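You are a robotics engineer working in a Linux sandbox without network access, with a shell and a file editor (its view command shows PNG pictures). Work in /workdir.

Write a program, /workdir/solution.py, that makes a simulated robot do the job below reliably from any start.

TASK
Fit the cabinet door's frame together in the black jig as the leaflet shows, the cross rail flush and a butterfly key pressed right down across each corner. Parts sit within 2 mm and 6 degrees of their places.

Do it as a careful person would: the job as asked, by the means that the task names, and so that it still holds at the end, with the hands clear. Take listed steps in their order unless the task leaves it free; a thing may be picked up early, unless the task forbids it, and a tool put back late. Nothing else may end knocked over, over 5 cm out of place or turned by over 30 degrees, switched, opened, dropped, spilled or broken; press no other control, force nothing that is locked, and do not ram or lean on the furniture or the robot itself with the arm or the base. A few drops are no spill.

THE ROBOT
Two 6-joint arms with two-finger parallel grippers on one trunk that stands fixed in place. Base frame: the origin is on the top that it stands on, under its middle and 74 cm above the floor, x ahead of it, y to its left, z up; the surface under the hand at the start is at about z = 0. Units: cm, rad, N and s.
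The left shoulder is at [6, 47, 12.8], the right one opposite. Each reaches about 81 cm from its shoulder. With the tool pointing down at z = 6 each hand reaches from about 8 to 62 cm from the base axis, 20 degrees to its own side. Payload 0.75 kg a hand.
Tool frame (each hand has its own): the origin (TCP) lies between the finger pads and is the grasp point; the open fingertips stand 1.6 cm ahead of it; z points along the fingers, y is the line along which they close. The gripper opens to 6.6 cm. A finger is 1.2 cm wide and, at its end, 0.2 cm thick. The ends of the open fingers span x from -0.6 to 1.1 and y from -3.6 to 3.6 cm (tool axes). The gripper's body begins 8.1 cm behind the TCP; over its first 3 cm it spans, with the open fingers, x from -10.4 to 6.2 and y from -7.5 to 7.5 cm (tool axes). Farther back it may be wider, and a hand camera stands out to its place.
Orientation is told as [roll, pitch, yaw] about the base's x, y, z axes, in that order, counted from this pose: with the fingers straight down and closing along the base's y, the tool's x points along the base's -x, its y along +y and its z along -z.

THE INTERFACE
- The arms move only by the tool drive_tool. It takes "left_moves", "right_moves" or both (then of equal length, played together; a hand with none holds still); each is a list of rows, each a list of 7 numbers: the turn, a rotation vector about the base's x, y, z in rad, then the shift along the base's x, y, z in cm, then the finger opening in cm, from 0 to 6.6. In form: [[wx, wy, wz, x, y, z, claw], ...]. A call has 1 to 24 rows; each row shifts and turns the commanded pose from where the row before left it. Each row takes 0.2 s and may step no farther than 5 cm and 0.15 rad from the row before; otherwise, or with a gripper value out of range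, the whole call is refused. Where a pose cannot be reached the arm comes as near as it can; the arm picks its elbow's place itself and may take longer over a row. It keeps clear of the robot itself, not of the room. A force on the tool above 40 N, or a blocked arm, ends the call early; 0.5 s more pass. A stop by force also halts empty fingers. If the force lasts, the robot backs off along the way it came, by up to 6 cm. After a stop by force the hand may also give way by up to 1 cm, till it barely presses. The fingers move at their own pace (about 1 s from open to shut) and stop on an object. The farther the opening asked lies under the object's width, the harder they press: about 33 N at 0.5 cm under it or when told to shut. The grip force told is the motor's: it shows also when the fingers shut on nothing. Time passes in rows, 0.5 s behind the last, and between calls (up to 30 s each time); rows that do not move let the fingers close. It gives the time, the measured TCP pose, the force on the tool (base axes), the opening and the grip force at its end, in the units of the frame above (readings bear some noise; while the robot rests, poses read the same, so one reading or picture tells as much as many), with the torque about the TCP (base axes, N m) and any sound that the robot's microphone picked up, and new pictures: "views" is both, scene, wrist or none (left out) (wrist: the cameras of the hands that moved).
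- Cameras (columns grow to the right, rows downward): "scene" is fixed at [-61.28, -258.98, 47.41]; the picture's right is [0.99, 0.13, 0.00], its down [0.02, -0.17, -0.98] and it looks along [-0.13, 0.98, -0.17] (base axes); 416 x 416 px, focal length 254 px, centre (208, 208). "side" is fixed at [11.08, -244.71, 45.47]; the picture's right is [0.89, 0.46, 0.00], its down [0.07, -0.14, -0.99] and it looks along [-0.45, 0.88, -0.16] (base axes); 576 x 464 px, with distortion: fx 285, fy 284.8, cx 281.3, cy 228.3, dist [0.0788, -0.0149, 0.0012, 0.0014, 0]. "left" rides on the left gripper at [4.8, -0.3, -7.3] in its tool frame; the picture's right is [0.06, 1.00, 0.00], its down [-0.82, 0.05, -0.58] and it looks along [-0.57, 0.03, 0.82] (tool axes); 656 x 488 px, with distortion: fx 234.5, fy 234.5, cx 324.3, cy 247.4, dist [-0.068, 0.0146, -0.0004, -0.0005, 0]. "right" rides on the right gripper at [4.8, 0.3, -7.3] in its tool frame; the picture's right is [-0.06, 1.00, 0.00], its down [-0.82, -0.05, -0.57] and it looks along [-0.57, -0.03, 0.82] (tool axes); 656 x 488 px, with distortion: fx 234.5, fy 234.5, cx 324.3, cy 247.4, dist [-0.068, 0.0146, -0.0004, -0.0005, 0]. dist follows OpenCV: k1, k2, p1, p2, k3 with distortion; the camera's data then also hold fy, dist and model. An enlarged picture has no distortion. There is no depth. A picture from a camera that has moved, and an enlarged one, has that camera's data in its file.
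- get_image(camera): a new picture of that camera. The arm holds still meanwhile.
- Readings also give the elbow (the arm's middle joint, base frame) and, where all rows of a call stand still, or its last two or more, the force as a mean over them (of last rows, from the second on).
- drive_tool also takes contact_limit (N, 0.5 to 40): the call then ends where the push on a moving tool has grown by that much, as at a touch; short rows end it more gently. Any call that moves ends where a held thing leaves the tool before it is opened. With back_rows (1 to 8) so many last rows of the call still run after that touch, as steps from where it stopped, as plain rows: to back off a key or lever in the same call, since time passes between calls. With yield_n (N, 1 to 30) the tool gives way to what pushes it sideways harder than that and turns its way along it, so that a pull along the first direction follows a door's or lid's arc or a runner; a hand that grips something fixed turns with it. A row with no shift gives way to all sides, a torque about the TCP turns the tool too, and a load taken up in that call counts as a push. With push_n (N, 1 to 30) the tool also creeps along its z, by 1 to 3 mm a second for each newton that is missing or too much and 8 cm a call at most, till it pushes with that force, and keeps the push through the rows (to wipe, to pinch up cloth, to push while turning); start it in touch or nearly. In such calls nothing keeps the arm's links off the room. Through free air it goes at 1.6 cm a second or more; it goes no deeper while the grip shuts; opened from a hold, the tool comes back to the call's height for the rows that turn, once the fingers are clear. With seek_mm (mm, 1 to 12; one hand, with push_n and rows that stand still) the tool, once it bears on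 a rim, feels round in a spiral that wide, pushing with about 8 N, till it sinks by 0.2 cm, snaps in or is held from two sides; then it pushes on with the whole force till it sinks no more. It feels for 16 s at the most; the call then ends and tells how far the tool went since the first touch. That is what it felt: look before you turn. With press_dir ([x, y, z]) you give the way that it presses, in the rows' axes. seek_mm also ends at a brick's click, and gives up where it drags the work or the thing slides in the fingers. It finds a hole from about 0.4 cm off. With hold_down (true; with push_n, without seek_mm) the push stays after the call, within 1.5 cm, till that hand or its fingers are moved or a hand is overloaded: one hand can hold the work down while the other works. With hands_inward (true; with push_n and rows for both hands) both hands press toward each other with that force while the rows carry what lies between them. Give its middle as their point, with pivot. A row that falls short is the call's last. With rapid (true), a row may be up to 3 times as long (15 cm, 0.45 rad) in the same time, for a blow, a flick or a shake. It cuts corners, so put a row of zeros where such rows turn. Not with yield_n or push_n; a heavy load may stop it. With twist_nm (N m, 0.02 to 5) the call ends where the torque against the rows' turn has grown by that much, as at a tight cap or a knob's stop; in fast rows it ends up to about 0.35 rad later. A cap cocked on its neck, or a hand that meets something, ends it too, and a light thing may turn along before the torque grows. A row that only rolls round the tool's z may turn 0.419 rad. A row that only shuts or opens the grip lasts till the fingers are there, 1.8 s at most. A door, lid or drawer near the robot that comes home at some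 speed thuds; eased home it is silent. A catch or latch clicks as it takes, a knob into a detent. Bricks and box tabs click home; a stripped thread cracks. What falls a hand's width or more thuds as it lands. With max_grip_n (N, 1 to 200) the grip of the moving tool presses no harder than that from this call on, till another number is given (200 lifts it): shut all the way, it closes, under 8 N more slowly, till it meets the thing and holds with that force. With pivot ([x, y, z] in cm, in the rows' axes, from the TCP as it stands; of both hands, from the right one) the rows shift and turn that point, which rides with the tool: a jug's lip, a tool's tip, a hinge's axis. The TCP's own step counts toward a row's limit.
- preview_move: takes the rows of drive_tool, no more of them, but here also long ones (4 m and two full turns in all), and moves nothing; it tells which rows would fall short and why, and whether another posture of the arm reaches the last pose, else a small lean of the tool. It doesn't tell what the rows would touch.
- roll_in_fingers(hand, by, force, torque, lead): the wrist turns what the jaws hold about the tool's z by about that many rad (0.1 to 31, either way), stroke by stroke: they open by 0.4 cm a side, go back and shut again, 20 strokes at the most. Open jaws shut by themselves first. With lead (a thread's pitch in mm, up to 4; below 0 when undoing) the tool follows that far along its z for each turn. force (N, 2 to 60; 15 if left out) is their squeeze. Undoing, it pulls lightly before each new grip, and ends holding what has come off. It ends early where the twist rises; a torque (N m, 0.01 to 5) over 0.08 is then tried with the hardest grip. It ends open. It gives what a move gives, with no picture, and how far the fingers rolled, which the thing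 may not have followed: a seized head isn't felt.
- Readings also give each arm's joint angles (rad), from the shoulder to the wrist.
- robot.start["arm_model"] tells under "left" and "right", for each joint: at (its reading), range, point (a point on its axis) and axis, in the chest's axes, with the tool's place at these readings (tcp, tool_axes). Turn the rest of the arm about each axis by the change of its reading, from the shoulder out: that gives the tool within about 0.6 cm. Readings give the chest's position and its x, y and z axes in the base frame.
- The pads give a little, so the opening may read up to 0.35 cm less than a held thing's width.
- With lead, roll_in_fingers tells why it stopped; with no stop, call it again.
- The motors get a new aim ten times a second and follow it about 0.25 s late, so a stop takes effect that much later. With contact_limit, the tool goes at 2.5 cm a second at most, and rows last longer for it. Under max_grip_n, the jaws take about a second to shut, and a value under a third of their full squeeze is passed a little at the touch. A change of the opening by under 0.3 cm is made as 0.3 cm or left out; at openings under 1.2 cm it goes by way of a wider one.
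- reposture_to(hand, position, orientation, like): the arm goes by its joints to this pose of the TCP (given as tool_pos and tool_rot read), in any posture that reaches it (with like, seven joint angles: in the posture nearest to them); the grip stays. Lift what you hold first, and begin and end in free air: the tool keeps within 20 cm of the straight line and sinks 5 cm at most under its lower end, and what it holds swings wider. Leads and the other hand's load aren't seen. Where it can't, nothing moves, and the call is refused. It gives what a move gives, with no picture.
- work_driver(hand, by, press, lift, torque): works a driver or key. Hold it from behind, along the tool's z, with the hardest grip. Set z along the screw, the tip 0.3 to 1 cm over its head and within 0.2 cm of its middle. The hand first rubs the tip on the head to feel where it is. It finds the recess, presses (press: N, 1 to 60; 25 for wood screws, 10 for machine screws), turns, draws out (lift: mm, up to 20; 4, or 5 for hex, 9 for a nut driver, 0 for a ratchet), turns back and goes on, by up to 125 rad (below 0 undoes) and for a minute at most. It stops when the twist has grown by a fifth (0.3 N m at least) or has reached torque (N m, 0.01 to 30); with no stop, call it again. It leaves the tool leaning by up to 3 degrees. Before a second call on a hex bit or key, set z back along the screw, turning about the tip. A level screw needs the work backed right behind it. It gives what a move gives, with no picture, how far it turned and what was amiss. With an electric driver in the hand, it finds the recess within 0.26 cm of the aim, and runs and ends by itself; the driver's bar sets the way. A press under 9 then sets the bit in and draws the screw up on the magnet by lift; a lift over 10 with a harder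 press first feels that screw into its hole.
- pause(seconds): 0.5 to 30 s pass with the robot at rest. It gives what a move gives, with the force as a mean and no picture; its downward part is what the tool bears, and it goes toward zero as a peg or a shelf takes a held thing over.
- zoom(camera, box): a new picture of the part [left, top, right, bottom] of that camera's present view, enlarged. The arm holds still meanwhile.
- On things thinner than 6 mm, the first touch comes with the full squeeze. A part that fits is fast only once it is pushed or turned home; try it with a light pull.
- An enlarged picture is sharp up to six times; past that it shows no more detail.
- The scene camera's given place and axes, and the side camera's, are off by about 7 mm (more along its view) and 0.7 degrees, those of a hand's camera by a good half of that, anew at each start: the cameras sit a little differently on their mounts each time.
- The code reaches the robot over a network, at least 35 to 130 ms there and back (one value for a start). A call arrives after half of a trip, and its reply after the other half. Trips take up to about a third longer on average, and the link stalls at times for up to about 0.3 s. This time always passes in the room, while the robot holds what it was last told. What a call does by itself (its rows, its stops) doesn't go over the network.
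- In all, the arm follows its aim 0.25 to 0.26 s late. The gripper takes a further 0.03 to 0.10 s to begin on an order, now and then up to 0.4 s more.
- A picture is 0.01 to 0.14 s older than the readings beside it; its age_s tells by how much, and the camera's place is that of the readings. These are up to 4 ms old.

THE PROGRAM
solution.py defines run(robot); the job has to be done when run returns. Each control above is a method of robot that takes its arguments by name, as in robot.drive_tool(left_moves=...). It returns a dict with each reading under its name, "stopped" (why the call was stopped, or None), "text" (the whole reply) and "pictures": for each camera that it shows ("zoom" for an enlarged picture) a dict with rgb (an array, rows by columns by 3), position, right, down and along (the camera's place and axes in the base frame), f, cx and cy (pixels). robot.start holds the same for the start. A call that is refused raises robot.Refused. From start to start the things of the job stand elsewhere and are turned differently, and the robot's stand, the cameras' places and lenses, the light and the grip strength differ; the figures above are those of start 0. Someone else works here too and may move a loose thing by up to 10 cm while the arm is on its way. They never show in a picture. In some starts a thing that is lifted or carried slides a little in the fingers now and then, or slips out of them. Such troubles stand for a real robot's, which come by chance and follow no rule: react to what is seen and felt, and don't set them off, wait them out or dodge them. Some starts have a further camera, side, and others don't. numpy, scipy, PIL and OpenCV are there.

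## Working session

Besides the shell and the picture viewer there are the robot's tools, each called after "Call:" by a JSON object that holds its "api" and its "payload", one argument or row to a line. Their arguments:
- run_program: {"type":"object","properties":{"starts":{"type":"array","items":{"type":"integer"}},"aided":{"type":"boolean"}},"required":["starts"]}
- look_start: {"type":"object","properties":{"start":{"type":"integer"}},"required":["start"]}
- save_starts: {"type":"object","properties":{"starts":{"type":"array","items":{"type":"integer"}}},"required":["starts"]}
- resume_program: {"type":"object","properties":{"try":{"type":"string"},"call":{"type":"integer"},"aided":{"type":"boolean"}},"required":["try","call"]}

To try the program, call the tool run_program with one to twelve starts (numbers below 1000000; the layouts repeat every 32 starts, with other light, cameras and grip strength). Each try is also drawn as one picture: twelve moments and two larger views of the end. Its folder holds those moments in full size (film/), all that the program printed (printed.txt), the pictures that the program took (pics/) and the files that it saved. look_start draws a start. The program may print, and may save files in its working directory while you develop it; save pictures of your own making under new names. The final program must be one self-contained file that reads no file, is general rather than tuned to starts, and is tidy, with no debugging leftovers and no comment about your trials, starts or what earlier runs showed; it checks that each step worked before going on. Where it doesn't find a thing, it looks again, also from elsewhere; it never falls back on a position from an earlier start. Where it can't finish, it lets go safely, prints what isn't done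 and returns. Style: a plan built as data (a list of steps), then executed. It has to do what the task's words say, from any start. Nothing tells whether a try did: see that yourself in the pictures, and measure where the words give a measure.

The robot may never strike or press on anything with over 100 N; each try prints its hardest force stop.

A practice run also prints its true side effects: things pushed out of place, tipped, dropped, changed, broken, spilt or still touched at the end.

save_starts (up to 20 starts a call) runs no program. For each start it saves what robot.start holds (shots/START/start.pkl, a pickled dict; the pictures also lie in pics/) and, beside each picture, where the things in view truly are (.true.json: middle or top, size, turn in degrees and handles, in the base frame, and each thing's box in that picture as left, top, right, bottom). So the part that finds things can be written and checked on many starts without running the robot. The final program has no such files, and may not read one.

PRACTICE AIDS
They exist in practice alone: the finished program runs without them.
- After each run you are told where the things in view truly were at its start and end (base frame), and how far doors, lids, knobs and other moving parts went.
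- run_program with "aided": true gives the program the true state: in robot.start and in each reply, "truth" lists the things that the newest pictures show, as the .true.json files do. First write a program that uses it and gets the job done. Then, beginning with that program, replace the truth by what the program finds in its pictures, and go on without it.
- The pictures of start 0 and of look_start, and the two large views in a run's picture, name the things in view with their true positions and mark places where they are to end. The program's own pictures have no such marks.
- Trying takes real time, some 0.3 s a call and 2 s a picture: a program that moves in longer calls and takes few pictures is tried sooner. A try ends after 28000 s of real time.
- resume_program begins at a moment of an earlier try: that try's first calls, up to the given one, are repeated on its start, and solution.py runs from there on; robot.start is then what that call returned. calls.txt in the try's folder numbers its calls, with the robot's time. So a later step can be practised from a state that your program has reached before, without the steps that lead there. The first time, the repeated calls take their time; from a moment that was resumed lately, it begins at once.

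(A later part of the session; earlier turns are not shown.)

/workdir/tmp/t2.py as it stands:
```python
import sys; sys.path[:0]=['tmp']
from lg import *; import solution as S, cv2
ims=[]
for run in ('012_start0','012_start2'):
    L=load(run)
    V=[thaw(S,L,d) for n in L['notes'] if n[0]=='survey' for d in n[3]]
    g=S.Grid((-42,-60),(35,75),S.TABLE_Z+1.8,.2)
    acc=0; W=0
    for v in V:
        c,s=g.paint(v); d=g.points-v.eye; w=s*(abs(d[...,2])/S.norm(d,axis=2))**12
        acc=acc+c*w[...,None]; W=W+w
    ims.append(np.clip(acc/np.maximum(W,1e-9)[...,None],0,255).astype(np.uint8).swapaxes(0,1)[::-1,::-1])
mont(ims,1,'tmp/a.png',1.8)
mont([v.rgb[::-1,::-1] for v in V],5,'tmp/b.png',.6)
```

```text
left [  0.203  -8.157 -18.037  -1.036   4.199   0.411]
right [  0.665  -3.32  -19.537   0.162   4.419   0.954]
spot 0.94308734 [34.6 -1.8  1.2  0.   0.   0. ]
spot 0.93605816 [ 0.2 -0.2  0.   0.   0.   0. ]
left jig [ 0.142  0.089  0.163 -0.051  0.021  0.   ] 0.82 578 arr [ 0.011  0.065  0.436 -0.008 -0.004 -0.001] sag [  1. -15. -12.  -0.  -0.  -1.]
left jig [-0.166 -0.311  0.062 -0.005  0.001 -0.002] 0.86 516 arr [ 0.086  0.113  0.3   -0.005 -0.     0.008] sag [ -1. -19. -13.   2.   1.   4.]
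left jig [ 0.105  0.084 -0.023  0.01  -0.003  0.001] 0.77 401 arr [-0.055  0.052 -0.091  0.007 -0.004 -0.003] sag [  1. -15. -18.  -1.   4.   4.]
left jig [-0.033  0.095  0.009 -0.002  0.005 -0.001] 0.88 291 arr [ 0.166  0.269  0.256 -0.    -0.001 -0.003] sag [  0. -18. -18.  -1.   8.  -1.]
left jig [ 0.029 -0.028  0.018  0.001 -0.002  0.003] 0.87 536 arr [-0.062 -0.102  0.011 -0.005  0.002 -0.007] sag [  0. -20. -16.   1.   3.  -3.]
left jig [ 0.004  0.024 -0.021 -0.001  0.001 -0.001] 0.88 361 arr [-0.086 -0.029 -0.294  0.003  0.004 -0.004] sag [ -1. -22.  -6.   2.  -4.  -6.]
left cal [-1.377 -1.861 -0.023  0.001 -0.001 -0.01   0.     0.002  0.007 -0.04   0.025 -0.002 -0.354  0.397 -0.218 -0.005  0.001  0.002]
jig in base [35.976  0.417  1.195 -0.001  0.001  0.01 ]
spot 0.89547783 [2.6 3.4 0.  0.  0.  0. ]
right jig [ 2.41   3.176  0.95   0.026 -0.043  0.032] 0.79 558 arr [-0.097 -0.161  0.665  0.012 -0.008  0.002] sag [ -1.  -9. -11.   0.   0.  -0.]
right jig [-0.028  0.24   0.052 -0.008  0.003  0.   ] 0.78 515 arr [ 0.021 -0.195  0.422  0.004 -0.008  0.005] sag [ -0. -22.   4.  -2.  -7.  -2.]
right jig [0.074 0.009 0.011 0.008 0.002 0.   ] 0.8 422 arr [ 0.215  0.199  0.749  0.021 -0.012  0.006] sag [ -1. -25.  -5.  -1.  -7.  -6.]
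right jig [ 0.005 -0.029  0.033 -0.001 -0.001  0.   ] 0.8 354 arr [ 0.062 -0.078 -0.174 -0.007  0.005 -0.01 ] sag [ -1. -20.  -9.  -3.  -1.   1.]
right jig [-0.004 -0.013  0.014  0.002 -0.002  0.001] 0.79 528 arr [0.002 0.146 0.049 0.005 0.001 0.003] sag [ -1. -18. -14.  -3.   1.   1.]
right jig [-0.021  0.047 -0.001 -0.003  0.006 -0.001] 0.68 443 arr [-0.255  0.167 -0.19   0.002  0.006  0.001] sag [  0. -19.  -8.  -0.  -2.   2.]
right cal [-0.386 -1.544 -0.174 -0.    -0.    -0.013  0.     0.002 -0.002  0.014  0.041  0.026 -0.055 -0.4    0.07   0.006  0.     0.001]
jig in base [34.987  0.186  1.371  0.     0.     0.013]
calls 71 real 59 s, cpu 3 s

start 29: the program ran to its end; ended at 117 s after 71 calls; force stops 0; side effects: none; picture: runs/015_start29/film.png
truly, at the start (base frame, cm): long maple rail middle [27.6, 21.5, 0.9], turned -11.0 degrees; long maple rail middle [29.4, 33.6, 0.9], turned -1.0 degrees; short maple side middle [27.2, -20.7, 0.9], turned 12.0 degrees; short maple side middle [32.6, -31.3, 0.9], turned -3.0 degrees; walnut cross rail middle [38.3, 42.8, 0.9], turned 28.0 degrees; walnut butterfly key middle [24.6, -43.5, 1.0], turned -35.0 degrees; walnut butterfly key middle [23.3, -37.2, 1.0], turned -66.0 degrees; walnut butterfly key middle [39.9, -39.5, 1.0], turned 53.0 degrees; cabinet door leaflet middle [56.2, 9.0, 13.3], turned -91.0 degrees
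truly, at the end (base frame, cm): long maple rail middle [27.6, 21.5, 0.9], turned -11.0 degrees; long maple rail middle [29.4, 33.6, 0.9], turned -1.0 degrees; short maple side middle [27.2, -20.7, 0.9], turned 12.0 degrees; short maple side middle [32.6, -31.3, 0.9], turned -3.0 degrees; walnut cross rail middle [38.3, 42.8, 0.9], turned 28.0 degrees; walnut butterfly key middle [24.6, -43.5, 1.0], turned -35.0 degrees; walnut butterfly key middle [39.9, -39.5, 1.0], turned 53.0 degrees; spindle knob middle [33.0, 66.0, 18.7], turned -90.0 degrees; clamping washer middle [33.0, 66.0, 17.0], turned -90.0 degrees; worn sanding sleeve middle [33.0, 66.0, 12.4], turned -90.0 degrees; new sanding sleeve middle [26.0, 48.5, 3.8], turned -90.0 degrees; maple guide bar middle [24.5, -82.0, 0.9], turned 0.0 degrees; blue scrap tray middle [29.0, 88.5, 1.8], turned -90.0 degrees; sanding machine leaflet middle [57.3, 87.5, 13.3], turned -90.0 degrees
left [  0.015  -3.165 -27.883   0.487   9.422   0.523]
right [  0.011  -3.265 -21.018   0.309   5.08   -1.629]
spot 0.7931077 [31.4 -1.   1.2  0.   0.   0. ]
spot 0.8308318 [ 0.2 -0.2  0.   0.   0.   0. ]
left jig [-0.031  0.194  0.453 -0.018 -0.011 -0.06 ] 0.77 600 arr [-0.16   0.011  0.497 -0.008 -0.008  0.002] sag [  1. -15. -14.   0.   0.   4.]
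left jig [-0.025  0.208 -0.066 -0.001 -0.005 -0.003] 0.83 510 arr [ 0.106  0.071  0.067 -0.    -0.     0.004] sag [ -1. -17. -12.   0.  -1.   5.]
left jig [-0.248  0.081  0.    -0.005  0.007  0.   ] 0.71 438 arr [-0.057 -0.168 -0.093  0.004  0.003  0.   ] sag [  1. -15. -14.  -0.   2.   8.]
left jig [-0.051 -0.046  0.021  0.002  0.006  0.   ] 0.86 369 arr [ 0.304  0.13   0.147 -0.004 -0.001 -0.009] sag [ -0. -16. -15.  -0.   2.  -0.]
left jig [-0.026 -0.069  0.012  0.006  0.001  0.002] 0.84 515 arr [-0.035  0.039  0.293 -0.008 -0.002 -0.005] sag [  0. -19. -16.   1.   1.  -2.]
left jig [ 0.058  0.022 -0.008 -0.004 -0.001 -0.001] 0.86 423 arr [ 0.293  0.11  -0.038  0.001  0.001  0.004] sag [ -2. -17. -20.   2.   2.  -2.]
left cal [ 0.902 -1.267 -0.098  0.001 -0.002  0.011 -0.     0.004  0.005  0.002  0.013  0.049  0.156 -0.424 -0.383 -0.006  0.    -0.002]
jig in base [30.501 -0.053  1.237 -0.001  0.002 -0.011]
spot 0.9778916 [-1.   3.8  0.   0.   0.   0. ]
right jig [-0.941  3.516  0.749  0.054 -0.007 -0.008] 0.73 573 arr [-0.04  -0.148  0.652  0.016 -0.01  -0.007] sag [ -2. -16.  -1.  -0.  -5.   0.]
right jig [-0.049 -0.228 -0.004 -0.005  0.    -0.001] 0.8 528 arr [-0.085 -0.098  0.448  0.007 -0.006  0.004] sag [ -2. -21.  -1.  -1.  -6.  -2.]
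right jig [-0.019  0.013  0.011 -0.001  0.001  0.   ] 0.76 394 arr [-0.073 -0.003  0.278  0.008  0.004  0.005] sag [ -4. -20.  -8.   4.  -4.  -7.]
right jig [-0.052 -0.14  -0.076 -0.005  0.003 -0.003] 0.75 300 arr [-0.065 -0.057  0.096 -0.004 -0.004 -0.008] sag [ -1. -22.  -5.   1.  -3.  -1.]
right jig [ 0.144  0.06   0.009  0.004 -0.003  0.003] 0.8 510 arr [ 0.09   0.141  0.004 -0.002  0.001 -0.004] sag [ -0. -19. -10.   1.  -1.   2.]
right jig [-0.05   0.061  0.015  0.002  0.01   0.002] 0.68 395 arr [ 0.092 -0.06   0.016 -0.004 -0.003 -0.007] sag [  1. -19.  -9.  -2.   0.   6.]
right cal [ 1.242 -1.025 -0.504 -0.    -0.001  0.011 -0.    -0.005  0.005 -0.013  0.049 -0.004 -0.19   0.205 -0.015 -0.006 -0.003 -0.001]
jig in base [30.158 -0.295  1.68   0.     0.001 -0.011]
calls 71 real 57 s, cpu 3 s
```

```bash
cd /workdir; ls; cat build.sh; wc -l src/*.py tmp/e1.py tmp/lg.py tmp/t2.py; cat src/a_geometry.py
```

```text
build.sh
dev
pics
runs
shots
solution.py
src
start0
tmp
#!/bin/sh
# build.sh MAIN [final]
cat src/a_geometry.py src/b_vision.py src/c_arm.py $1 > solution.py
[ "$2" = final ] || cat src/debug.py >> solution.py
python -c "import solution"
  236 src/a_geometry.py
  154 src/b_vision.py
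  231 src/c_arm.py
   42 src/debug.py
   37 tmp/e1.py
   34 tmp/lg.py
   14 tmp/t2.py
  748 total
"""Fit a cabinet door's frame together in its jig.

The jig's frame serves as the world: its origin is the middle of the jig's floor, x runs along the
door's short sides and y along its long rails. Lengths are in cm, angles in rad.

Both arms are first calibrated on the jig through their hand cameras. The parts are found in a top
view made of those cameras' pictures, and measured by fitting their edges.
"""
import itertools
from dataclasses import dataclass

import cv2
import numpy as np
from numpy.linalg import inv, norm
from scipy.optimize import least_squares
from scipy.spatial import ConvexHull
from scipy.spatial.transform import Rotation

UP = np.array([0.0, 0.0, 1.0])


class Trouble(Exception):
    """A step went wrong."""


# ---------------------------------------------------------------------------------------- poses

def pose(position=(0, 0, 0), turn=(0, 0, 0)):
    """4 x 4 pose from a position and a rotation vector, or a stack of poses from stacks."""
    position, turn = np.broadcast_arrays(np.array(position, float), np.array(turn, float))
    result = np.zeros(position.shape[:-1] + (4, 4))
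    turns = Rotation.from_rotvec(turn.reshape(-1, 3).copy()).as_matrix()
    result[..., :3, :3] = turns.reshape(position.shape + (3,))
    result[..., :3, 3] = position
    result[..., 3, 3] = 1
    return result


def level(x, y, z, yaw):
    return pose((x, y, z), UP * yaw)


def rotvec(matrix):
    turns = Rotation.from_matrix(matrix[..., :3, :3].reshape(-1, 3, 3)).as_rotvec()
    return turns.reshape(matrix.shape[:-2] + (3,))


def twist(vector):
    return pose(vector[..., :3], vector[..., 3:])


def untwist(frame):
    return np.concatenate([frame[..., :3, 3], rotvec(frame)], -1)


def step_between(start, end):
    """Shift and turn from start to end, both along the axes in which the poses are given."""
    turn = rotvec(end[..., :3, :3] @ start[..., :3, :3].swapaxes(-1, -2))
    return np.concatenate([end[..., :3, 3] - start[..., :3, 3], turn], -1)


def apply(frame, points):
    return np.asarray(points) @ frame[..., :3, :3].swapaxes(-1, -2) + frame[..., None, :3, 3]


def unit(vectors):
    return vectors / np.maximum(norm(vectors, axis=-1, keepdims=True), 1e-9)


def dot(a, b):
    return (a * b).sum(-1)


def wrap(angle):
    return (angle + np.pi) % (2 * np.pi) - np.pi


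def yaw_of(frame):
    return np.arctan2(-frame[..., 0, 1], frame[..., 1, 1])


def tilt_of(frame):
    return np.arccos(np.clip(frame[..., 2, 2], -1, 1))


DOWN = pose(turn=(0, np.pi, 0))


# --------------------------------------------------------------------------------------- shapes

def block(corners):
    """A convex body as its bounding planes."""
    return np.unique(ConvexHull(corners).equations.round(6), axis=0)


def box(xs, ys, zs):
    return list(itertools.product(xs, ys, zs))


def rectangle(xs, ys):
    return np.array([(xs[0], ys[0]), (xs[1], ys[0]), (xs[1], ys[1]), (xs[0], ys[1])])


def mirrored(outline):
    """Complete the half of an outline that has x > 0."""
    outline = np.array(outline, float)
    return np.vstack([outline, outline[::-1] * (-1, 1)])


def ring(outline, z):
    """The corners of an outline, anticlockwise at height z, and the normals of its sides."""
    corners = np.c_[outline, np.full(len(outline), z)]
    if np.cross(corners, np.roll(corners, -1, 0))[:, 2].sum() < 0:
        corners = corners[::-1]
    ends = np.roll(corners, -1, 0)
    return corners, ends, np.cross(unit(ends - corners), UP)


class Shape:
    """Upright prisms (foot outline, top outline, height), kept as points along their edges, each
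    with the normals of its two faces, and as convex blocks that hide and obstruct things."""

    def __init__(self, prisms, bevel, spacing, pale, blocks=None):
        edges = []
        for foot, top, height in prisms:
            edges += [(a, b, n, UP) for a, b, n in zip(*ring(top, height))]
            corners, ends, normals = ring(foot, 0)
            for a, b, n, before in zip(corners, ends, normals, np.roll(normals, 1, 0)):
                edges.append((a, b, n, -UP))
                if np.cross(before, n)[2] > 0.6:
                    edges.append((a, a + height * UP, n, before))
        samples = []
        for a, b, first, second in edges:
            count = int(norm(b - a) / spacing)
            for share in np.arange(1, count) / count:
                samples.append((a + share * (b - a), unit(b - a), first, second))
        self.points, self.along, self.first, self.second = np.array(samples).swapaxes(0, 1)
        self.on_top = self.second[:, 2] > 0.5
        self.tops = [np.array(top, float) for _, top, _ in prisms]
        self.height = max(height for _, _, height in prisms)
        self.bevel, self.pale = bevel, pale
        self.blocks = blocks or [block([(*p, z) for p in top for z in (0, height)])
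                                 for _, top, height in prisms]

    def edges_from(self, eye):
        """Where the rounded edges appear from eye, the way across them, and which face it."""
        sight = unit(eye - self.points)
        first, second = dot(self.first, sight) > 0, dot(self.second, sight) > 0
        across = unit(np.cross(self.along, sight))
        middle = self.first + self.second
        outward = across * np.sign(dot(across, middle))[:, None]
        bulge = np.where((first & second)[:, None], unit(middle), outward)
        core = self.points - self.bevel * middle / (1 + dot(self.first, self.second))[:, None]
        off_top = np.where(dot(across, self.first) < 0, -1, 1)[:, None]
        return core + self.bevel * bulge, across * off_top, first | second


THICKNESS, WIDTH, POCKET_DEPTH = 1.8, 4.0, 0.9
DOOR_X, DOOR_Y = 19.0, 26.0
TABLE_Z = -1.2


def mitred_shape(length, socket):
    """A rail or side along x with its outer edge at -y and half a key pocket in each mitre."""
    half = WIDTH / 2
    tip, heel = (length / 2, -half), (length / 2 - WIDTH, half)
    along, inward = unit(np.array([-1.0, 1.0])), unit(np.array([-1.0, -1.0]))
    pocket = [np.add(tip, heel) / 2 + a * along + b * inward
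              for a, b in ((-0.525, 0), (-0.95, 1.53), (0.95, 1.53), (0.525, 0))]
    dovetail = [(0.855, half), (1.355, half - 2.01)] if socket else []
    top = mirrored([tip, *pocket, heel, *dovetail])
    return Shape([(mirrored([tip, heel]), top, THICKNESS)], 0.05, 0.2, True)


def cross_shape():
    top = mirrored([(5.45, -1.29), (5.45, -0.78), (7.45, -1.29),
                    (7.45, 1.29), (5.45, 0.78), (5.45, 1.29)])
    return Shape([(rectangle((-5.45, 5.45), (-1.29, 1.29)), top, THICKNESS)], 0.04, 0.2, False)


def key_shape():
    outline = [(1.5, -0.855), (1.5, 0.855), (0, 0.445), (-1.5, 0.855), (-1.5, -0.855), (0, -0.445)]
    return Shape([(outline, outline, 2.0)], 0.03, 0.12, False)


def jig_shape():
    """Four corner stops and four square stops on a board."""
    corner = np.array([(9.55, 13.05), (5.31, 13.05), (5.31, 14.83),
                       (11.33, 14.83), (11.33, 8.81), (9.55, 8.81)])
    square = rectangle((3.08, 5.48), (6.58, 8.98))
    solids = [box((5.31, 11.33), (13.05, 14.83), (0, 1.1)),
              box((9.55, 11.33), (8.81, 14.83), (0, 1.1)),
              box((3.08, 5.48), (6.58, 8.98), (0, 0.9))]
    prisms, blocks = [], [block(box((-11.35, 11.35), (-14.85, 14.85), (TABLE_Z, 0)))]
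    for signs in itertools.product((1, -1), repeat=2):
        prisms += [(corner * signs, corner * signs, 1.1), (square * signs, square * signs, 0.9)]
        blocks += [block(np.multiply(solid, (*signs, 1))) for solid in solids]
    return Shape(prisms, 0.12, 0.3, True, blocks)


JIG = jig_shape()


def placed_blocks(blocks, frame):
    return [planes @ inv(frame) for planes in blocks]


def gap_to(blocks, points):
    """A lower bound on each point's distance from the nearest block; below 0 inside."""
    gaps = np.full(points.shape[:-1], np.inf)
    for planes in blocks:
        gaps = np.minimum(gaps, (points @ planes[:, :3].T + planes[:, 3]).max(-1))
    return gaps


def hidden_by(blocks, points, eye):
    """Which points have a block between them and the eye."""
    hidden = np.zeros(len(points), bool)
    for planes in blocks:
        here = points @ planes[:, :3].T + planes[:, 3]
        there = planes[:, :3] @ eye + planes[:, 3]
        crossing = here / np.where(here == there, 1e-9, here - there)
        enters = np.where(here > 0, np.where(there > 0, 2, crossing), 0).max(1)
        leaves = np.where((here <= 0) & (there > 0), crossing, 1).min(1)
        hidden |= (enters < leaves) & (leaves * norm(eye - points, axis=1) > 0.15)
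    return hidden


def finger_corners(opening, side, margin=0.0):
    """One finger, in the tool's frame."""
    inner = opening / 2 - margin
    tip = box((-0.2 - margin, 0.9 + margin), (inner, opening / 2 + 0.2 + margin), [1.6 + margin])
    root = box((-1.4 - margin, 3.65 + margin), (inner, opening / 2 + 2.0 + margin), [-7.3])
    return np.array(tip + root) * (1, side, 1)
```

```bash
cd /workdir; cat src/b_vision.py src/c_arm.py
```

```text
# --------------------------------------------------------------------------------------- vision

def camera_pose(picture):
    axes = np.column_stack([picture["right"], picture["down"], picture["along"]])
    return pose(picture["position"], rotvec(axes))


class View:
    """A picture from a hand's camera, placed in the world by that arm's calibration."""

    def __init__(self, arm, picture):
        self.arm, self.width = arm, arm.width
        self.joints = arm.joints_for(camera_pose(picture) @ inv(arm.mount), arm.joints)
        self.image = cv2.GaussianBlur(picture["rgb"].astype(np.float32), (0, 0), 0.7)
        self.focal = picture["f"]
        self.centre = np.array([picture["cx"], picture["cy"]]) - 0.5
        self.distortion = picture.get("dist", np.zeros(5))
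        self.refresh()

    def refresh(self):
        self.tool, self.camera = self.arm.tool(self.joints), self.arm.camera(self.joints)
        self.eye = self.camera[:3, 3]

    def project(self, points):
        local = (points - self.eye) @ self.camera[:3, :3]
        ray = local[..., :2] / np.maximum(local[..., 2:], 0.1)
        r2, xy = dot(ray, ray)[..., None], ray[..., :1] * ray[..., 1:]
        k1, k2, p1, p2, k3 = self.distortion
        bent = (ray * (1 + r2 * (k1 + r2 * (k2 + r2 * k3)))
                + 2 * xy * (p1, p2) + (r2 + 2 * ray ** 2) * (p2, p1))
        return self.focal * bent + self.centre

    def colours(self, points):
        """The colours at a table (rows x columns x 3) of points."""
        pixels = self.project(points).astype(np.float32)
        return cv2.remap(self.image, pixels, None, cv2.INTER_LINEAR, borderMode=cv2.BORDER_REPLICATE)

    def shows(self, points, screens=(), margin=0.25):
        """Which points are in the picture, clear of the fingers and of the blocks in screens."""
        pixels = self.project(points)
        shown = ((pixels > 4) & (pixels < np.subtract(self.image.shape[1::-1], 5))).all(1)
        fingers = [block(apply(self.tool, finger_corners(self.width, side, margin)))
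                   for side in (1, -1)]
        shown[shown] = ~hidden_by([*fingers, *screens], points[shown], self.eye)
        return shown

    def match(self, shape, frame, screens, radius):
        """Look across each visible edge point of a shape for the step in colour that it makes.

        Gives the points and the ways across (in the shape's frame), how far off the steps are,
        how strong they are, and the size of a pixel there."""
        points, across, facing = shape.edges_from(apply(inv(frame), self.eye)[0])
        chosen = facing & (shape.on_top | (radius < 0.35))
        chosen[chosen] = self.shows(apply(frame, points[chosen]), screens)
        points, across, along = points[chosen], across[chosen], shape.along[chosen]
        if not len(points):
            return points, across, *np.zeros((3, 0))
        pixel = (apply(frame, points) - self.eye) @ self.camera[:3, 2] / self.focal
        reach = np.maximum(radius, 1.5 * pixel)[:, None]
        shares = np.linspace(-1, 1, 25)
        offsets, half = reach * shares, np.maximum(pixel[:, None], reach / 12)

        def profile(distances):
            line = points[:, None] + across[:, None] * distances[..., None]
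            return sum(self.colours(apply(frame, line + (side * along)[:, None]))
                       for side in (-0.06, 0, 0.06)) / 3

        inner, outer = profile(offsets - half), profile(offsets + half)
        step = (inner - outer) / (20 + (inner + outer).mean((1, 2), keepdims=True) / 2)
        strength = norm(step, axis=2)
        if shape.pale:
            strength[shape.on_top[chosen]] *= step[shape.on_top[chosen]].sum(2) > 0
        before, here, after = strength[:, :-2], strength[:, 1:-1], strength[:, 2:]
        peaks = here * (here >= before) * (here > after)
        merit = np.minimum(peaks, 0.2 + 0.2 * peaks) * np.exp(-shares[1:-1] ** 2)
        best = np.arange(len(points)), merit.argmax(1)
        between = (before - after)[best] / np.minimum(2 * (before - 2 * here + after)[best], -1e-6)
        found = offsets[:, 1:-1][best] + np.clip(between, -0.5, 0.5) * reach[:, 0] / 12
        return points, across, found, peaks[best], pixel


@dataclass
class Fit:
    frame: np.ndarray        # the shape's pose
    information: np.ndarray  # inverse covariance of a twist in the shape's frame
    score: float             # the share of its visible edge points that the pictures bear out
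    count: int               # how many edge points are visible


def fit(shape, start, views, spread, radii, screens=()):
    """Move a shape from start, where it lies to within spread (a twist), onto the pictured edges,
    looking for them within each of the radii in turn."""
    prior, frame = np.diag(1 / np.square(spread)), start
    for radius in radii:
        points, across, found, strength, pixel = (
            np.concatenate(column) for column in
            zip(*(view.match(shape, frame, screens, radius) for view in views)))
        jacobian = np.c_[across, np.cross(points, across)]
        noise = np.hypot(0.5 * pixel, max(0.02, 0.2 * radius))
        so_far, change = untwist(inv(start) @ frame), np.zeros(6)
        for loose in (4, 3, 2, 1.5, 1.5):
            misfit = (found - jacobian @ change) / noise
            weights = (strength > 0.03) / (1 + (misfit / loose) ** 2) ** 2 / (4 * noise ** 2)
            information = jacobian.T @ (weights[:, None] * jacobian)
            change = np.linalg.solve(information + prior,
                                     jacobian.T @ (weights * found) - prior @ so_far)
        frame = frame @ twist(change)
    agrees = (strength > 0.05) & (abs(found - jacobian @ change) < 1.3 * noise)
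    return Fit(frame, information, agrees.sum() / max(len(agrees), 1), len(agrees))


class Grid:
    """Square cells on a level plane; a map over them has y down its rows and x along them."""

    def __init__(self, low, high, z, cell):
        xs, ys = (np.arange(a, b, cell) for a, b in zip(low[:2], high[:2]))
        self.points = np.dstack([*np.meshgrid(xs, ys), np.full((len(ys), len(xs)), z)])
        self.cell = cell

    def paint(self, view, screens=()):
        """What a view shows of the plane, and where it shows it."""
        shown = view.shows(self.points.reshape(-1, 3), screens).reshape(self.points.shape[:2])
        return view.colours(self.points), shown

    def stencil(self, outlines, yaw, radius, scale=1.0):
        """The outlines turned by yaw, filled in on a square of cells."""
        size = int(radius / self.cell)
        stencil = np.zeros((2 * size + 1, 2 * size + 1), np.uint8)
        turn = level(0, 0, 0, yaw)[:2, :2] * scale / self.cell
        corners = [np.round((outline @ turn.T + size) * 16).astype(np.int32) for outline in outlines]
        return cv2.fillPoly(stencil, corners, 1, shift=4).astype(np.float32)


def spot_jig(view, around):
    """Where the jig's pattern of pale stops on a dark board best fits a view, and how well."""
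    grid = Grid(around - 45, around + 45, around[2], 0.4)
    colours, shown = grid.paint(view)
    light = np.log(colours.mean(2) + 10)
    light = np.where(shown, np.clip(light - np.median(light[shown]), -0.4, 0.4), 0)
    light = cv2.GaussianBlur(light.astype(np.float32), (0, 0), 1.2)
    best = (-np.inf, None)
    for yaw, scale in itertools.product(np.arange(-15, 15) * np.pi / 30, (0.9, 1.0, 1.1)):
        stops = grid.stencil(JIG.tops, yaw, 21, scale)
        board = grid.stencil([rectangle((-11.3, 11.3), (-14.8, 14.8))], yaw, 21, scale) * (1 - stops)
        near = cv2.dilate(stops, np.ones((9, 9))) * board
        kernel = 2 * stops / stops.sum() - board / board.sum() - near / near.sum()
        scores = cv2.filter2D(light, -1, kernel, borderType=cv2.BORDER_CONSTANT)
        if scores.max() > best[0]:
            spot = grid.points[np.unravel_index(scores.argmax(), scores.shape)]
            spot = view.eye + (spot - view.eye) / scale
            best = (scores.max(), level(*(spot - JIG.height * UP), yaw))
    return best


# ------------------------------------------------------------------------------------------ arm

OPEN = 6.6
FRICTION = np.array([0.004, 0.011, 0.009, 0.002, 0.002, 0.002])  # a joint's lag behind its aim
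# Spread of the calibration: base shift and turn, joint offsets, camera shift and turn.
CALIBRATION_SPREAD = np.array([5, 5, 2, 0.003, 0.003, 0.3, 0.001, 0.02, 0.02, 0.07, 0.07, 0.07,
                               0.4, 0.4, 0.6, 0.01, 0.01, 0.01])
AMPLE_PLAY, LEAST_PLAY = 0.08, 0.02  # to a joint's limit: where the arm works, and on its way


def wrist_of(tool):
    return tool[..., :3, 3] - 20 * tool[..., :3, 2]


class Arm:
    """One arm: its kinematics, its calibration against the jig, and its moves."""

    def __init__(self, robot, side):
        self.robot, self.side = robot, side
        start, used = robot.start, [0, 1, 3, 4, 5, 6]
        model, chest = start["arm_model"][side], np.array(start["chest position"])
        self.zero, self.limits = np.array(model["at"])[used], np.array(model["range"])[used]
        self.axes = unit(np.array(model["axis"])[used])
        self.sense = np.sign(self.axes[0, 2])
        self.pivots = np.array(model["point"])[used] + chest
        self.tool_at_zero = pose(model["tcp"] + chest, rotvec(np.transpose(model["tool_axes"])))
        self.joints, self.opening = self.zero, OPEN
        self.read(start)
        self.aim, self.sag, self.friction = self.joints, np.zeros(6), FRICTION
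        self.mount = inv(self.chain(self.joints)[0]) @ camera_pose(start["pictures"][side])
        self.base, self.calibration, self.sightings = np.eye(4), np.zeros(18), []

    # Kinematics

    def chain(self, joints):
        """The tool's pose in the base frame as the robot reads it, and its Jacobian."""
        turns = pose(turn=self.axes * (joints - self.zero)[..., None])
        turns[..., :3, 3] = self.pivots - dot(turns[..., :3, :3], self.pivots[:, None])
        links = np.stack(list(itertools.accumulate(np.moveaxis(turns, -3, 0), np.matmul)), -3)
        axes = dot(links[..., :3, :3], self.axes[:, None])
        pivots = dot(links[..., :3, :3], self.pivots[:, None]) + links[..., :3, 3]
        tool = links[..., -1, :, :] @ self.tool_at_zero
        jacobian = np.concatenate([np.cross(axes, tool[..., None, :3, 3] - pivots), axes], -1)
        return tool, jacobian.swapaxes(-1, -2)

    def joints_for(self, target, joints):
        """Invert the chain, starting from the joints given."""
        for _ in range(25):
            tool, jacobian = self.chain(joints)
            change = (np.linalg.pinv(jacobian) @ step_between(tool, target)[..., None])[..., 0]
            joints = joints + change / np.maximum(1, abs(change).max(-1, keepdims=True) / 0.3)
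            if abs(change).max() < 1e-6:
                break
        return joints

    def tool(self, joints=None, calibration=None):
        """The tool's true pose in the world."""
        joints = self.joints if joints is None else joints
        calibration = self.calibration if calibration is None else calibration
        return self.base @ twist(calibration[:6]) @ self.chain(joints + calibration[6:12])[0]

    def camera(self, joints, calibration=None):
        calibration = self.calibration if calibration is None else calibration
        return self.tool(joints, calibration) @ self.mount @ twist(calibration[12:])

    @property
    def shoulder(self):
        return apply(self.base @ twist(self.calibration[:6]), self.pivots[1])[0]

    def solve(self, goals):
        """Joints for true poses of the tool, and the play that they leave to their limits."""
        targets = inv(self.base @ twist(self.calibration[:6])) @ goals
        wrist = wrist_of(targets) - self.pivots[1]
        bearing = np.arctan2(wrist[..., 1], wrist[..., 0])
        seed = np.zeros(bearing.shape + (6,)) + (0, 0.3, 1.5, 0, 1.3, 0)
        seed[..., 0], seed[..., 5] = self.sense * bearing, self.sense * wrap(bearing - yaw_of(targets))
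        joints = self.joints_for(targets, seed)
        reached = norm(step_between(self.chain(joints)[0], targets), axis=-1) < 0.01
        joints = joints - self.calibration[6:12]
        play = np.minimum(joints - self.limits[:, 0], self.limits[:, 1] - joints).min(-1)
        play = np.min([play, (joints[..., 2] - 0.3) / 3, (joints[..., 4] - 0.1) / 2], axis=0)
        return joints, np.where(reached, play, -1)

    def learn(self, view, seen):
        """Recalibrate, given where the jig appears in a view. Like postures count the most."""
        covariance = inv(seen.information + np.diag([0.1] * 3 + [30] * 3))
        self.sightings.append((view.joints, inv(seen.frame) @ view.camera, covariance))
        joints, cameras, covariances = map(np.array, zip(*self.sightings))
        doubt = 0.01 + 0.05 * np.minimum(norm(joints - view.joints, axis=1), 1)
        floor = np.diag([1, 1, 1] + [0.003] * 3) * doubt[:, None, None] ** 2
        weights = inv(np.linalg.cholesky(covariances + floor))

        def misfit(calibration):
            errors = untwist(self.camera(joints, calibration) @ inv(cameras))
            return np.r_[dot(weights, errors[:, None]).ravel(), calibration / CALIBRATION_SPREAD]

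        self.calibration = least_squares(misfit, self.calibration, x_scale=CALIBRATION_SPREAD,
                                         loss="soft_l1", f_scale=3).x
        view.refresh()

    # Readings and pictures

    def read(self, reply):
        turn = Rotation.from_euler("xyz", reply[self.side + "_tool_rot"]).as_rotvec()
        self.joints = self.joints_for(pose(reply[self.side + "_tool_pos"], turn) @ DOWN,
                                      np.array(reply[self.side + "_joint angles"])[[0, 1, 3, 4, 5, 6]])
        self.width = reply[self.side + "_grip_width"]

    def look(self):
        view = View(self, self.robot.get_image(camera=self.side)["pictures"][self.side])
        self.joints = view.joints
        return view

    def zoom(self, view, points):
        """An enlarged picture of the part of a view that holds the points."""
        size = np.array(view.image.shape[1::-1])
        pixels = np.clip(view.project(points), 0, size)
        half = np.maximum(np.ptp(pixels, axis=0) / 2 + 10, size / 10)
        middle = np.clip((pixels.min(0) + pixels.max(0)) / 2, half, size - half)
        corners = np.clip([middle - half, middle + half], 0, size).astype(int)
        reply = self.robot.zoom(camera=self.side, box=corners.ravel().tolist())
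        return View(self, reply["pictures"]["zoom"])

    # Moves

    def drive(self, aims, **options):
        """Lead the joints' aims through a list. Tells whether that ran to its end."""
        tools = self.chain(np.vstack([self.aim, aims]))[0]
        rows = []
        for step in step_between(tools[:-1], tools[1:]):
            count = int(max(norm(step[:3]) / 4.5, norm(step[3:]) / 0.14)) + 1
            rows += [[*map(float, np.roll(step, 3) / count), float(self.opening)]] * count
        for first in range(0, len(rows), 24):
            moves = {self.side + "_moves": rows[first:first + 24]}
            reply = self.robot.drive_tool(**moves, **options)
            self.read(reply)
            if reply["stopped"] or "out of reach" in reply["text"]:
                self.aim = self.joints
                return False
        self.aim = aims[-1]
        return True

    def take_command(self):
        """Give the arm a pose outright, so that the aim which rows count from is known."""
        raised = pose(UP) @ self.chain(self.joints)[0]
        angles = Rotation.from_matrix((raised @ DOWN)[:3, :3]).as_euler("xyz")
        self.read(self.robot.reposture_to(hand=self.side, position=raised[:3, 3].tolist(),
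                                          orientation=angles.tolist(),
                                          like=np.insert(self.joints, 2, 0).tolist()))
        self.aim = self.joints_for(raised, self.joints)

    def follow(self, path, free=True):
        """Go along a list of joint values, leading each joint by its sag and its friction. In
        free air, where the joints end up tells more about both."""
        trail = np.vstack([self.joints, path])
        lead = np.tanh(np.diff(trail, axis=0) / 0.002)
        aims = path + self.sag + self.friction * lead
        if not self.drive(np.vstack([aims, aims[-1]])):
            raise Trouble(f"the {self.side} arm was stopped")
        if free:
            way = np.round(lead[-1]) * ((self.joints - trail[-2]) * lead[-1] > 0.001)
            lag = self.aim - self.sag - self.joints
            surprise = lag - np.where(way, way * self.friction,
                                      np.clip(lag, -self.friction, self.friction))
            self.sag = self.sag + 0.6 * surprise
            if len(path) == 1:
                self.friction = np.clip(self.friction + 0.1 * way * surprise,
                                        FRICTION / 2, FRICTION * 1.6)

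    def towards(self, goal):
        """Joints for a nearby goal. The wrist makes up for steps too small for the sticky joints."""
        tool, jacobian = self.chain(self.joints + self.calibration[6:12])
        error = step_between(tool, inv(self.base @ twist(self.calibration[:6])) @ goal)
        step = np.linalg.solve(jacobian, error)
        step[:3] *= abs(step[:3]) > 0.0025
        level_part = jacobian[[0, 1, 5]]
        step[3:] = np.linalg.solve(level_part[:, 3:], error[[0, 1, 5]] - level_part[:, :3] @ step[:3])
        return self.joints + step

    def miss(self, goal, lever):
        """How far the tool is from a goal: sideways, lever away from it included, and in height."""
        error = step_between(self.tool(), goal)
        return np.hypot(norm(error[:2]), lever * error[5]), abs(error[2])

    def settle(self, goal, sideways, height=0.2, lever=3.0, tries=12):
        for _ in range(tries):
            if (np.array(self.miss(goal, lever)) < (sideways, height)).all():
                return True
            self.follow(self.towards(goal)[None])
        return False

    def line(self, goal, pull=0.0):
        """Poses from here to goal that swing the wrist about the shoulder, drawn in by pull."""
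        start, joints = self.tool(), self.solve(goal)[0]
        wrists = wrist_of(np.array([start, goal])) - self.shoulder
        radii, bearings = np.hypot(*wrists.T[:2]), np.arctan2(wrists[:, 1], wrists[:, 0])
        swing = self.sense * (joints[0] - self.joints[0])
        spin = swing - self.sense * (joints[5] - self.joints[5])
        swing += wrap(bearings[1] - bearings[0] - swing)
        spin += wrap(yaw_of(goal) - yaw_of(start) - spin)
        lean = rotvec(level(0, 0, 0, -spin) @ goal @ inv(start))
        length = norm([swing * radii.mean(), np.ptp(radii) + 2 * pull, np.ptp(wrists[:, 2])])
        count = int(max(length / 2.5, (abs(spin) + norm(lean)) / 0.1)) + 2
        share = np.arange(1, count + 1) / count
        share -= np.sin(2 * np.pi * share) / (4 * np.pi)
        radius = np.interp(share, (0, 1), radii) - pull * np.sin(np.pi * share)
        bearing = bearings[0] + swing * share
        frames = pose(turn=np.outer(share * spin, UP)) @ pose(turn=np.outer(share, lean)) @ start
        wrists = self.shoulder + radius[:, None] * np.c_[np.cos(bearing), np.sin(bearing), 0 * share]
        frames[:, :3, 3] += wrists - wrist_of(frames)
        frames[:, 2, 3] = np.interp(share, (0, 1), (start[2, 3], goal[2, 3]))
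        return frames

    def go(self, goal):
        path, play = self.solve(self.line(goal))
        if play[-1] < LEAST_PLAY or play.min() < -0.5:
            raise Trouble(f"the {self.side} arm cannot get there")
        self.follow(path)

    def viewpoint(self, target, distance, turn):
        """A pose, turned from straight down, that shows target. It leans outwards no more than
        the arm's reach demands."""
        axis = np.cross(unit((target - self.shoulder) * (1, 1, 0)), UP)
        leans = pose(target, np.outer(np.arange(0, 1.1, 0.1), axis))
        goals = leans @ pose(turn=turn) @ DOWN @ pose((-2, 0, -distance))
        reached = self.solve(goals)[1] > AMPLE_PLAY
        if not reached.any():
            raise Trouble(f"the {self.side} arm finds no place to look from")
        return goals[reached.argmax()]
```

```bash
cd /workdir; cat src/debug.py tmp/e1.py tmp/lg.py tmp/t2.py
```

```text
# ======================================================================== development only
import pickle as _pickle, time as _time, traceback as _tb
np.set_printoptions(precision=3, suppress=True, linewidth=200)
class Recorder:
    def __init__(s, robot):
        s.r = robot; s.start = robot.start; s.Refused = robot.Refused; s.log = []; s.n = 0; s.truth = {}
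    def __getattr__(s, name):
        def call(**kw):
            r = getattr(s.r, name)(**kw); s.n += 1
            q = {k: v for k, v in r.items() if k != 'pictures'}
            q['pictures'] = {c: {k: v for k, v in p.items() if k != 'rgb'} for c, p in (r.get('pictures') or {}).items()}
            s.log.append((name, kw, q))
            if r.get('stopped'): print('  [%d] STOPPED' % s.n, r['stopped'])
            elif 'out of reach' in r.get('text', '') or 'short' in r.get('text', ''): print('  [%d] TEXT' % s.n, [l for l in r['text'].split('\n') if 'reach' in l or 'short' in l])
            return r
        return call
NOTES = []
_view_init = View.__init__
def _vi(self, arm, picture):
    _view_init(self, arm, picture); self.n = getattr(arm.robot, 'n', 0); self.cam = 'zoom' if 'dist' not in picture else arm.side
    self.meta = {k: v for k, v in picture.items() if k != 'rgb'}
View.__init__ = _vi
def _freeze(v): return dict(n=v.n, cam=v.cam, side=v.arm.side, joints=v.joints, width=v.width, tool=v.tool, camera=v.camera, meta=v.meta)
_fit = fit
def fit(shape, start, views, spread, radii, screens=()):
    f = _fit(shape, start, views, spread, radii, screens)
    NOTES.append(('fit', shape_name(shape), start, [_freeze(v) for v in views], spread, radii, list(screens), f.frame, f.score, f.count))
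    return f
def shape_name(s):
    for k, v in globals().items():
        if v is s and k.isupper(): return k
        if hasattr(v, 'shape') and getattr(v, 'shape') is s and k.isupper(): return k
_run = run
def run(robot):
    rec = Recorder(robot); t = _time.time()
    try: _run(rec)
    except Exception: _tb.print_exc(file=__import__('sys').stdout)
    finally:
        print('calls', rec.n, 'real %.0f s, cpu %.0f s' % (_time.time() - t, _time.process_time()))
        _pickle.dump(dict(start={k: v for k, v in rec.start.items() if k != 'pictures'}, log=rec.log, notes=NOTES), open('log.pkl', 'wb'))
RAIL, SIDE, CROSS, KEY = mitred_shape(26, True), mitred_shape(19, False), cross_shape(), key_shape()
def park(arm):
    s = 1 if arm.side == 'left' else -1
    here = arm.tool(); z = arm.shoulder[2] + 18
    if here[2, 3] < z - 2:
        up = here.copy(); up[2, 3] = z
        if arm.solve(up)[1] > .02: arm.go(up)
    arm.go(arm.base @ twist(arm.calibration[:6]) @ pose(arm.pivots[1]) @ level(0, 0, 0, s * .8) @ pose((27, 0, 19)) @ DOWN)

def run(robot):
    arms = [Arm(robot, s) for s in ('left', 'right')]
    for a in arms: a.take_command(); print(a.side, (a.aim-a.joints)*1000); park(a)
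    for a in arms:
        s = 1 if a.side == 'left' else -1
        if a is arms[0]:
            target = np.array([32, 0., 2.3])
            for k in range(3):
                a.go(a.viewpoint(target, 30, (0,0,0))); v = a.look()
                sc, J = spot_jig(v, target); print('spot', sc, untwist(J))
                off = norm(J[:2, 3] - target[:2]); target[:2] = J[:2, 3]
                if off < 10: break
            for b in arms: b.base = inv(J)
        for k, (d, turn) in enumerate([(29, (0,0,0)), (22, (-.25,0,.7)), (24, (0,0,1.5)), (16,(0,0,0)), (22, (.25,0,-.7)), (24, (0,0,-1.5))]):
            g=a.viewpoint(np.array([-1., 0, 1]), d, turn); a.go(g); v = a.look(); e=step_between(a.tool(),g)
            J = np.eye(4)
            if k == 0:
                sc, J = spot_jig(v, np.array([0, 0, 1.1])); print('spot', sc, untwist(J))
            f = fit(JIG, J, [v], [3, 3, 3, .1, .1, .1], (2.5, 1.8, 1.2, .8, .5, .3, .2, .1))
            print(a.side, 'jig', untwist(f.frame), round(f.score, 2), f.count, 'arr', e, 'sag', (a.sag*1000).round())
            if f.score > .5: a.learn(v, f)
        print(a.side, 'cal', a.calibration)
        B = a.base @ twist(a.calibration[:6]); print('jig in base', untwist(inv(B)))
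        views = []
        for x, y in [(49, 8), (29, 8), (10, 12), (10, 28), (29, 33), (49, 33), (49, 60), (29, 60), (10, 66)]:
            a.go(a.viewpoint(apply(B, [x, s * y, 0.])[0], 31, (0,.3*(x<15),0))); views.append(a.look())
        NOTES.append(('survey', a.side, B, [_freeze(v) for v in views]))
        park(a)
import pickle,sys,numpy as np
sys.path.insert(0,'.')
from PIL import Image
np.set_printoptions(precision=3,suppress=True,linewidth=200)
def load(run):
    import glob
    d=glob.glob(f'runs/{run}*')[0]; L=pickle.load(open(d+'/log.pkl','rb')); L['dir']=d
    fs=[f for f in sorted(glob.glob(d+'/pics/*.png'),key=lambda f:int(f.split('/')[-1].split('_')[0])) if '/000_' not in f]
    ns=[i+1 for i,(n,kw,r) in enumerate(L['log']) if r['pictures']]; L['file']=dict(zip(ns[::-1],fs[::-1])); return L
def mont(ims,cols,out,sc=1):
    w=int(max(i.shape[1] for i in ims)*sc); h=int(max(i.shape[0] for i in ims)*sc)
    W=Image.new('RGB',(w*cols,h*((len(ims)+cols-1)//cols)))
    for k,i in enumerate(ims):
        I=Image.fromarray(i); W.paste(I.resize((int(I.width*sc),int(I.height*sc)),Image.LANCZOS),((k%cols)*w,(k//cols)*h))
    W.save(out)
def thaw(S,L,d):
    v=S.View.__new__(S.View); import cv2
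    v.rgb=np.array(Image.open(L['file'][d['n']]).convert('RGB'))
    m=d['meta']; v.image=cv2.GaussianBlur(v.rgb.astype(np.float32),(0,0),.7); v.focal=m['f']; v.centre=np.array([m['cx'],m['cy']])-.5
    v.distortion=m.get('dist',np.zeros(5)); v.width=d['width']; v.tool=d['tool']; v.camera=d['camera']; v.eye=v.camera[:3,3]; v.joints=d['joints']; v.n=d['n']
    return v
def truths(L):
    th={}
    for r in [L['start']]+[r for _,_,r in L['log']]:
        t=r.get('truth')
        if not t: continue
        for x in (t['things'] if isinstance(t,dict) and 'things' in t else t): th[(x['name'],tuple(x['centre']))]=x
    return list(th.values())
def draw(S,v,shape,frame,screens=(),im=None,col=(0,255,0)):
    import cv2
    im=v.rgb.copy() if im is None else im
    p,a,f=shape.edges_from(S.apply(S.inv(frame),v.eye)[0]); P=S.apply(frame,p[f]); P=P[v.shows(P,screens)]
    for u in v.project(P): cv2.circle(im,tuple(np.round(u*16).astype(int)),12,col,-1,cv2.LINE_AA,4)
    return im
import sys; sys.path[:0]=['tmp']
from lg import *; import solution as S, cv2
ims=[]
for run in ('012_start0','012_start2'):
    L=load(run)
    V=[thaw(S,L,d) for n in L['notes'] if n[0]=='survey' for d in n[3]]
    g=S.Grid((-42,-60),(35,75),S.TABLE_Z+1.8,.2)
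    acc=0; W=0
    for v in V:
        c,s=g.paint(v); d=g.points-v.eye; w=s*(abs(d[...,2])/S.norm(d,axis=2))**12
        acc=acc+c*w[...,None]; W=W+w
    ims.append(np.clip(acc/np.maximum(W,1e-9)[...,None],0,255).astype(np.uint8).swapaxes(0,1)[::-1,::-1])
mont(ims,1,'tmp/a.png',1.8)
mont([v.rgb[::-1,::-1] for v in V],5,'tmp/b.png',.6)
```

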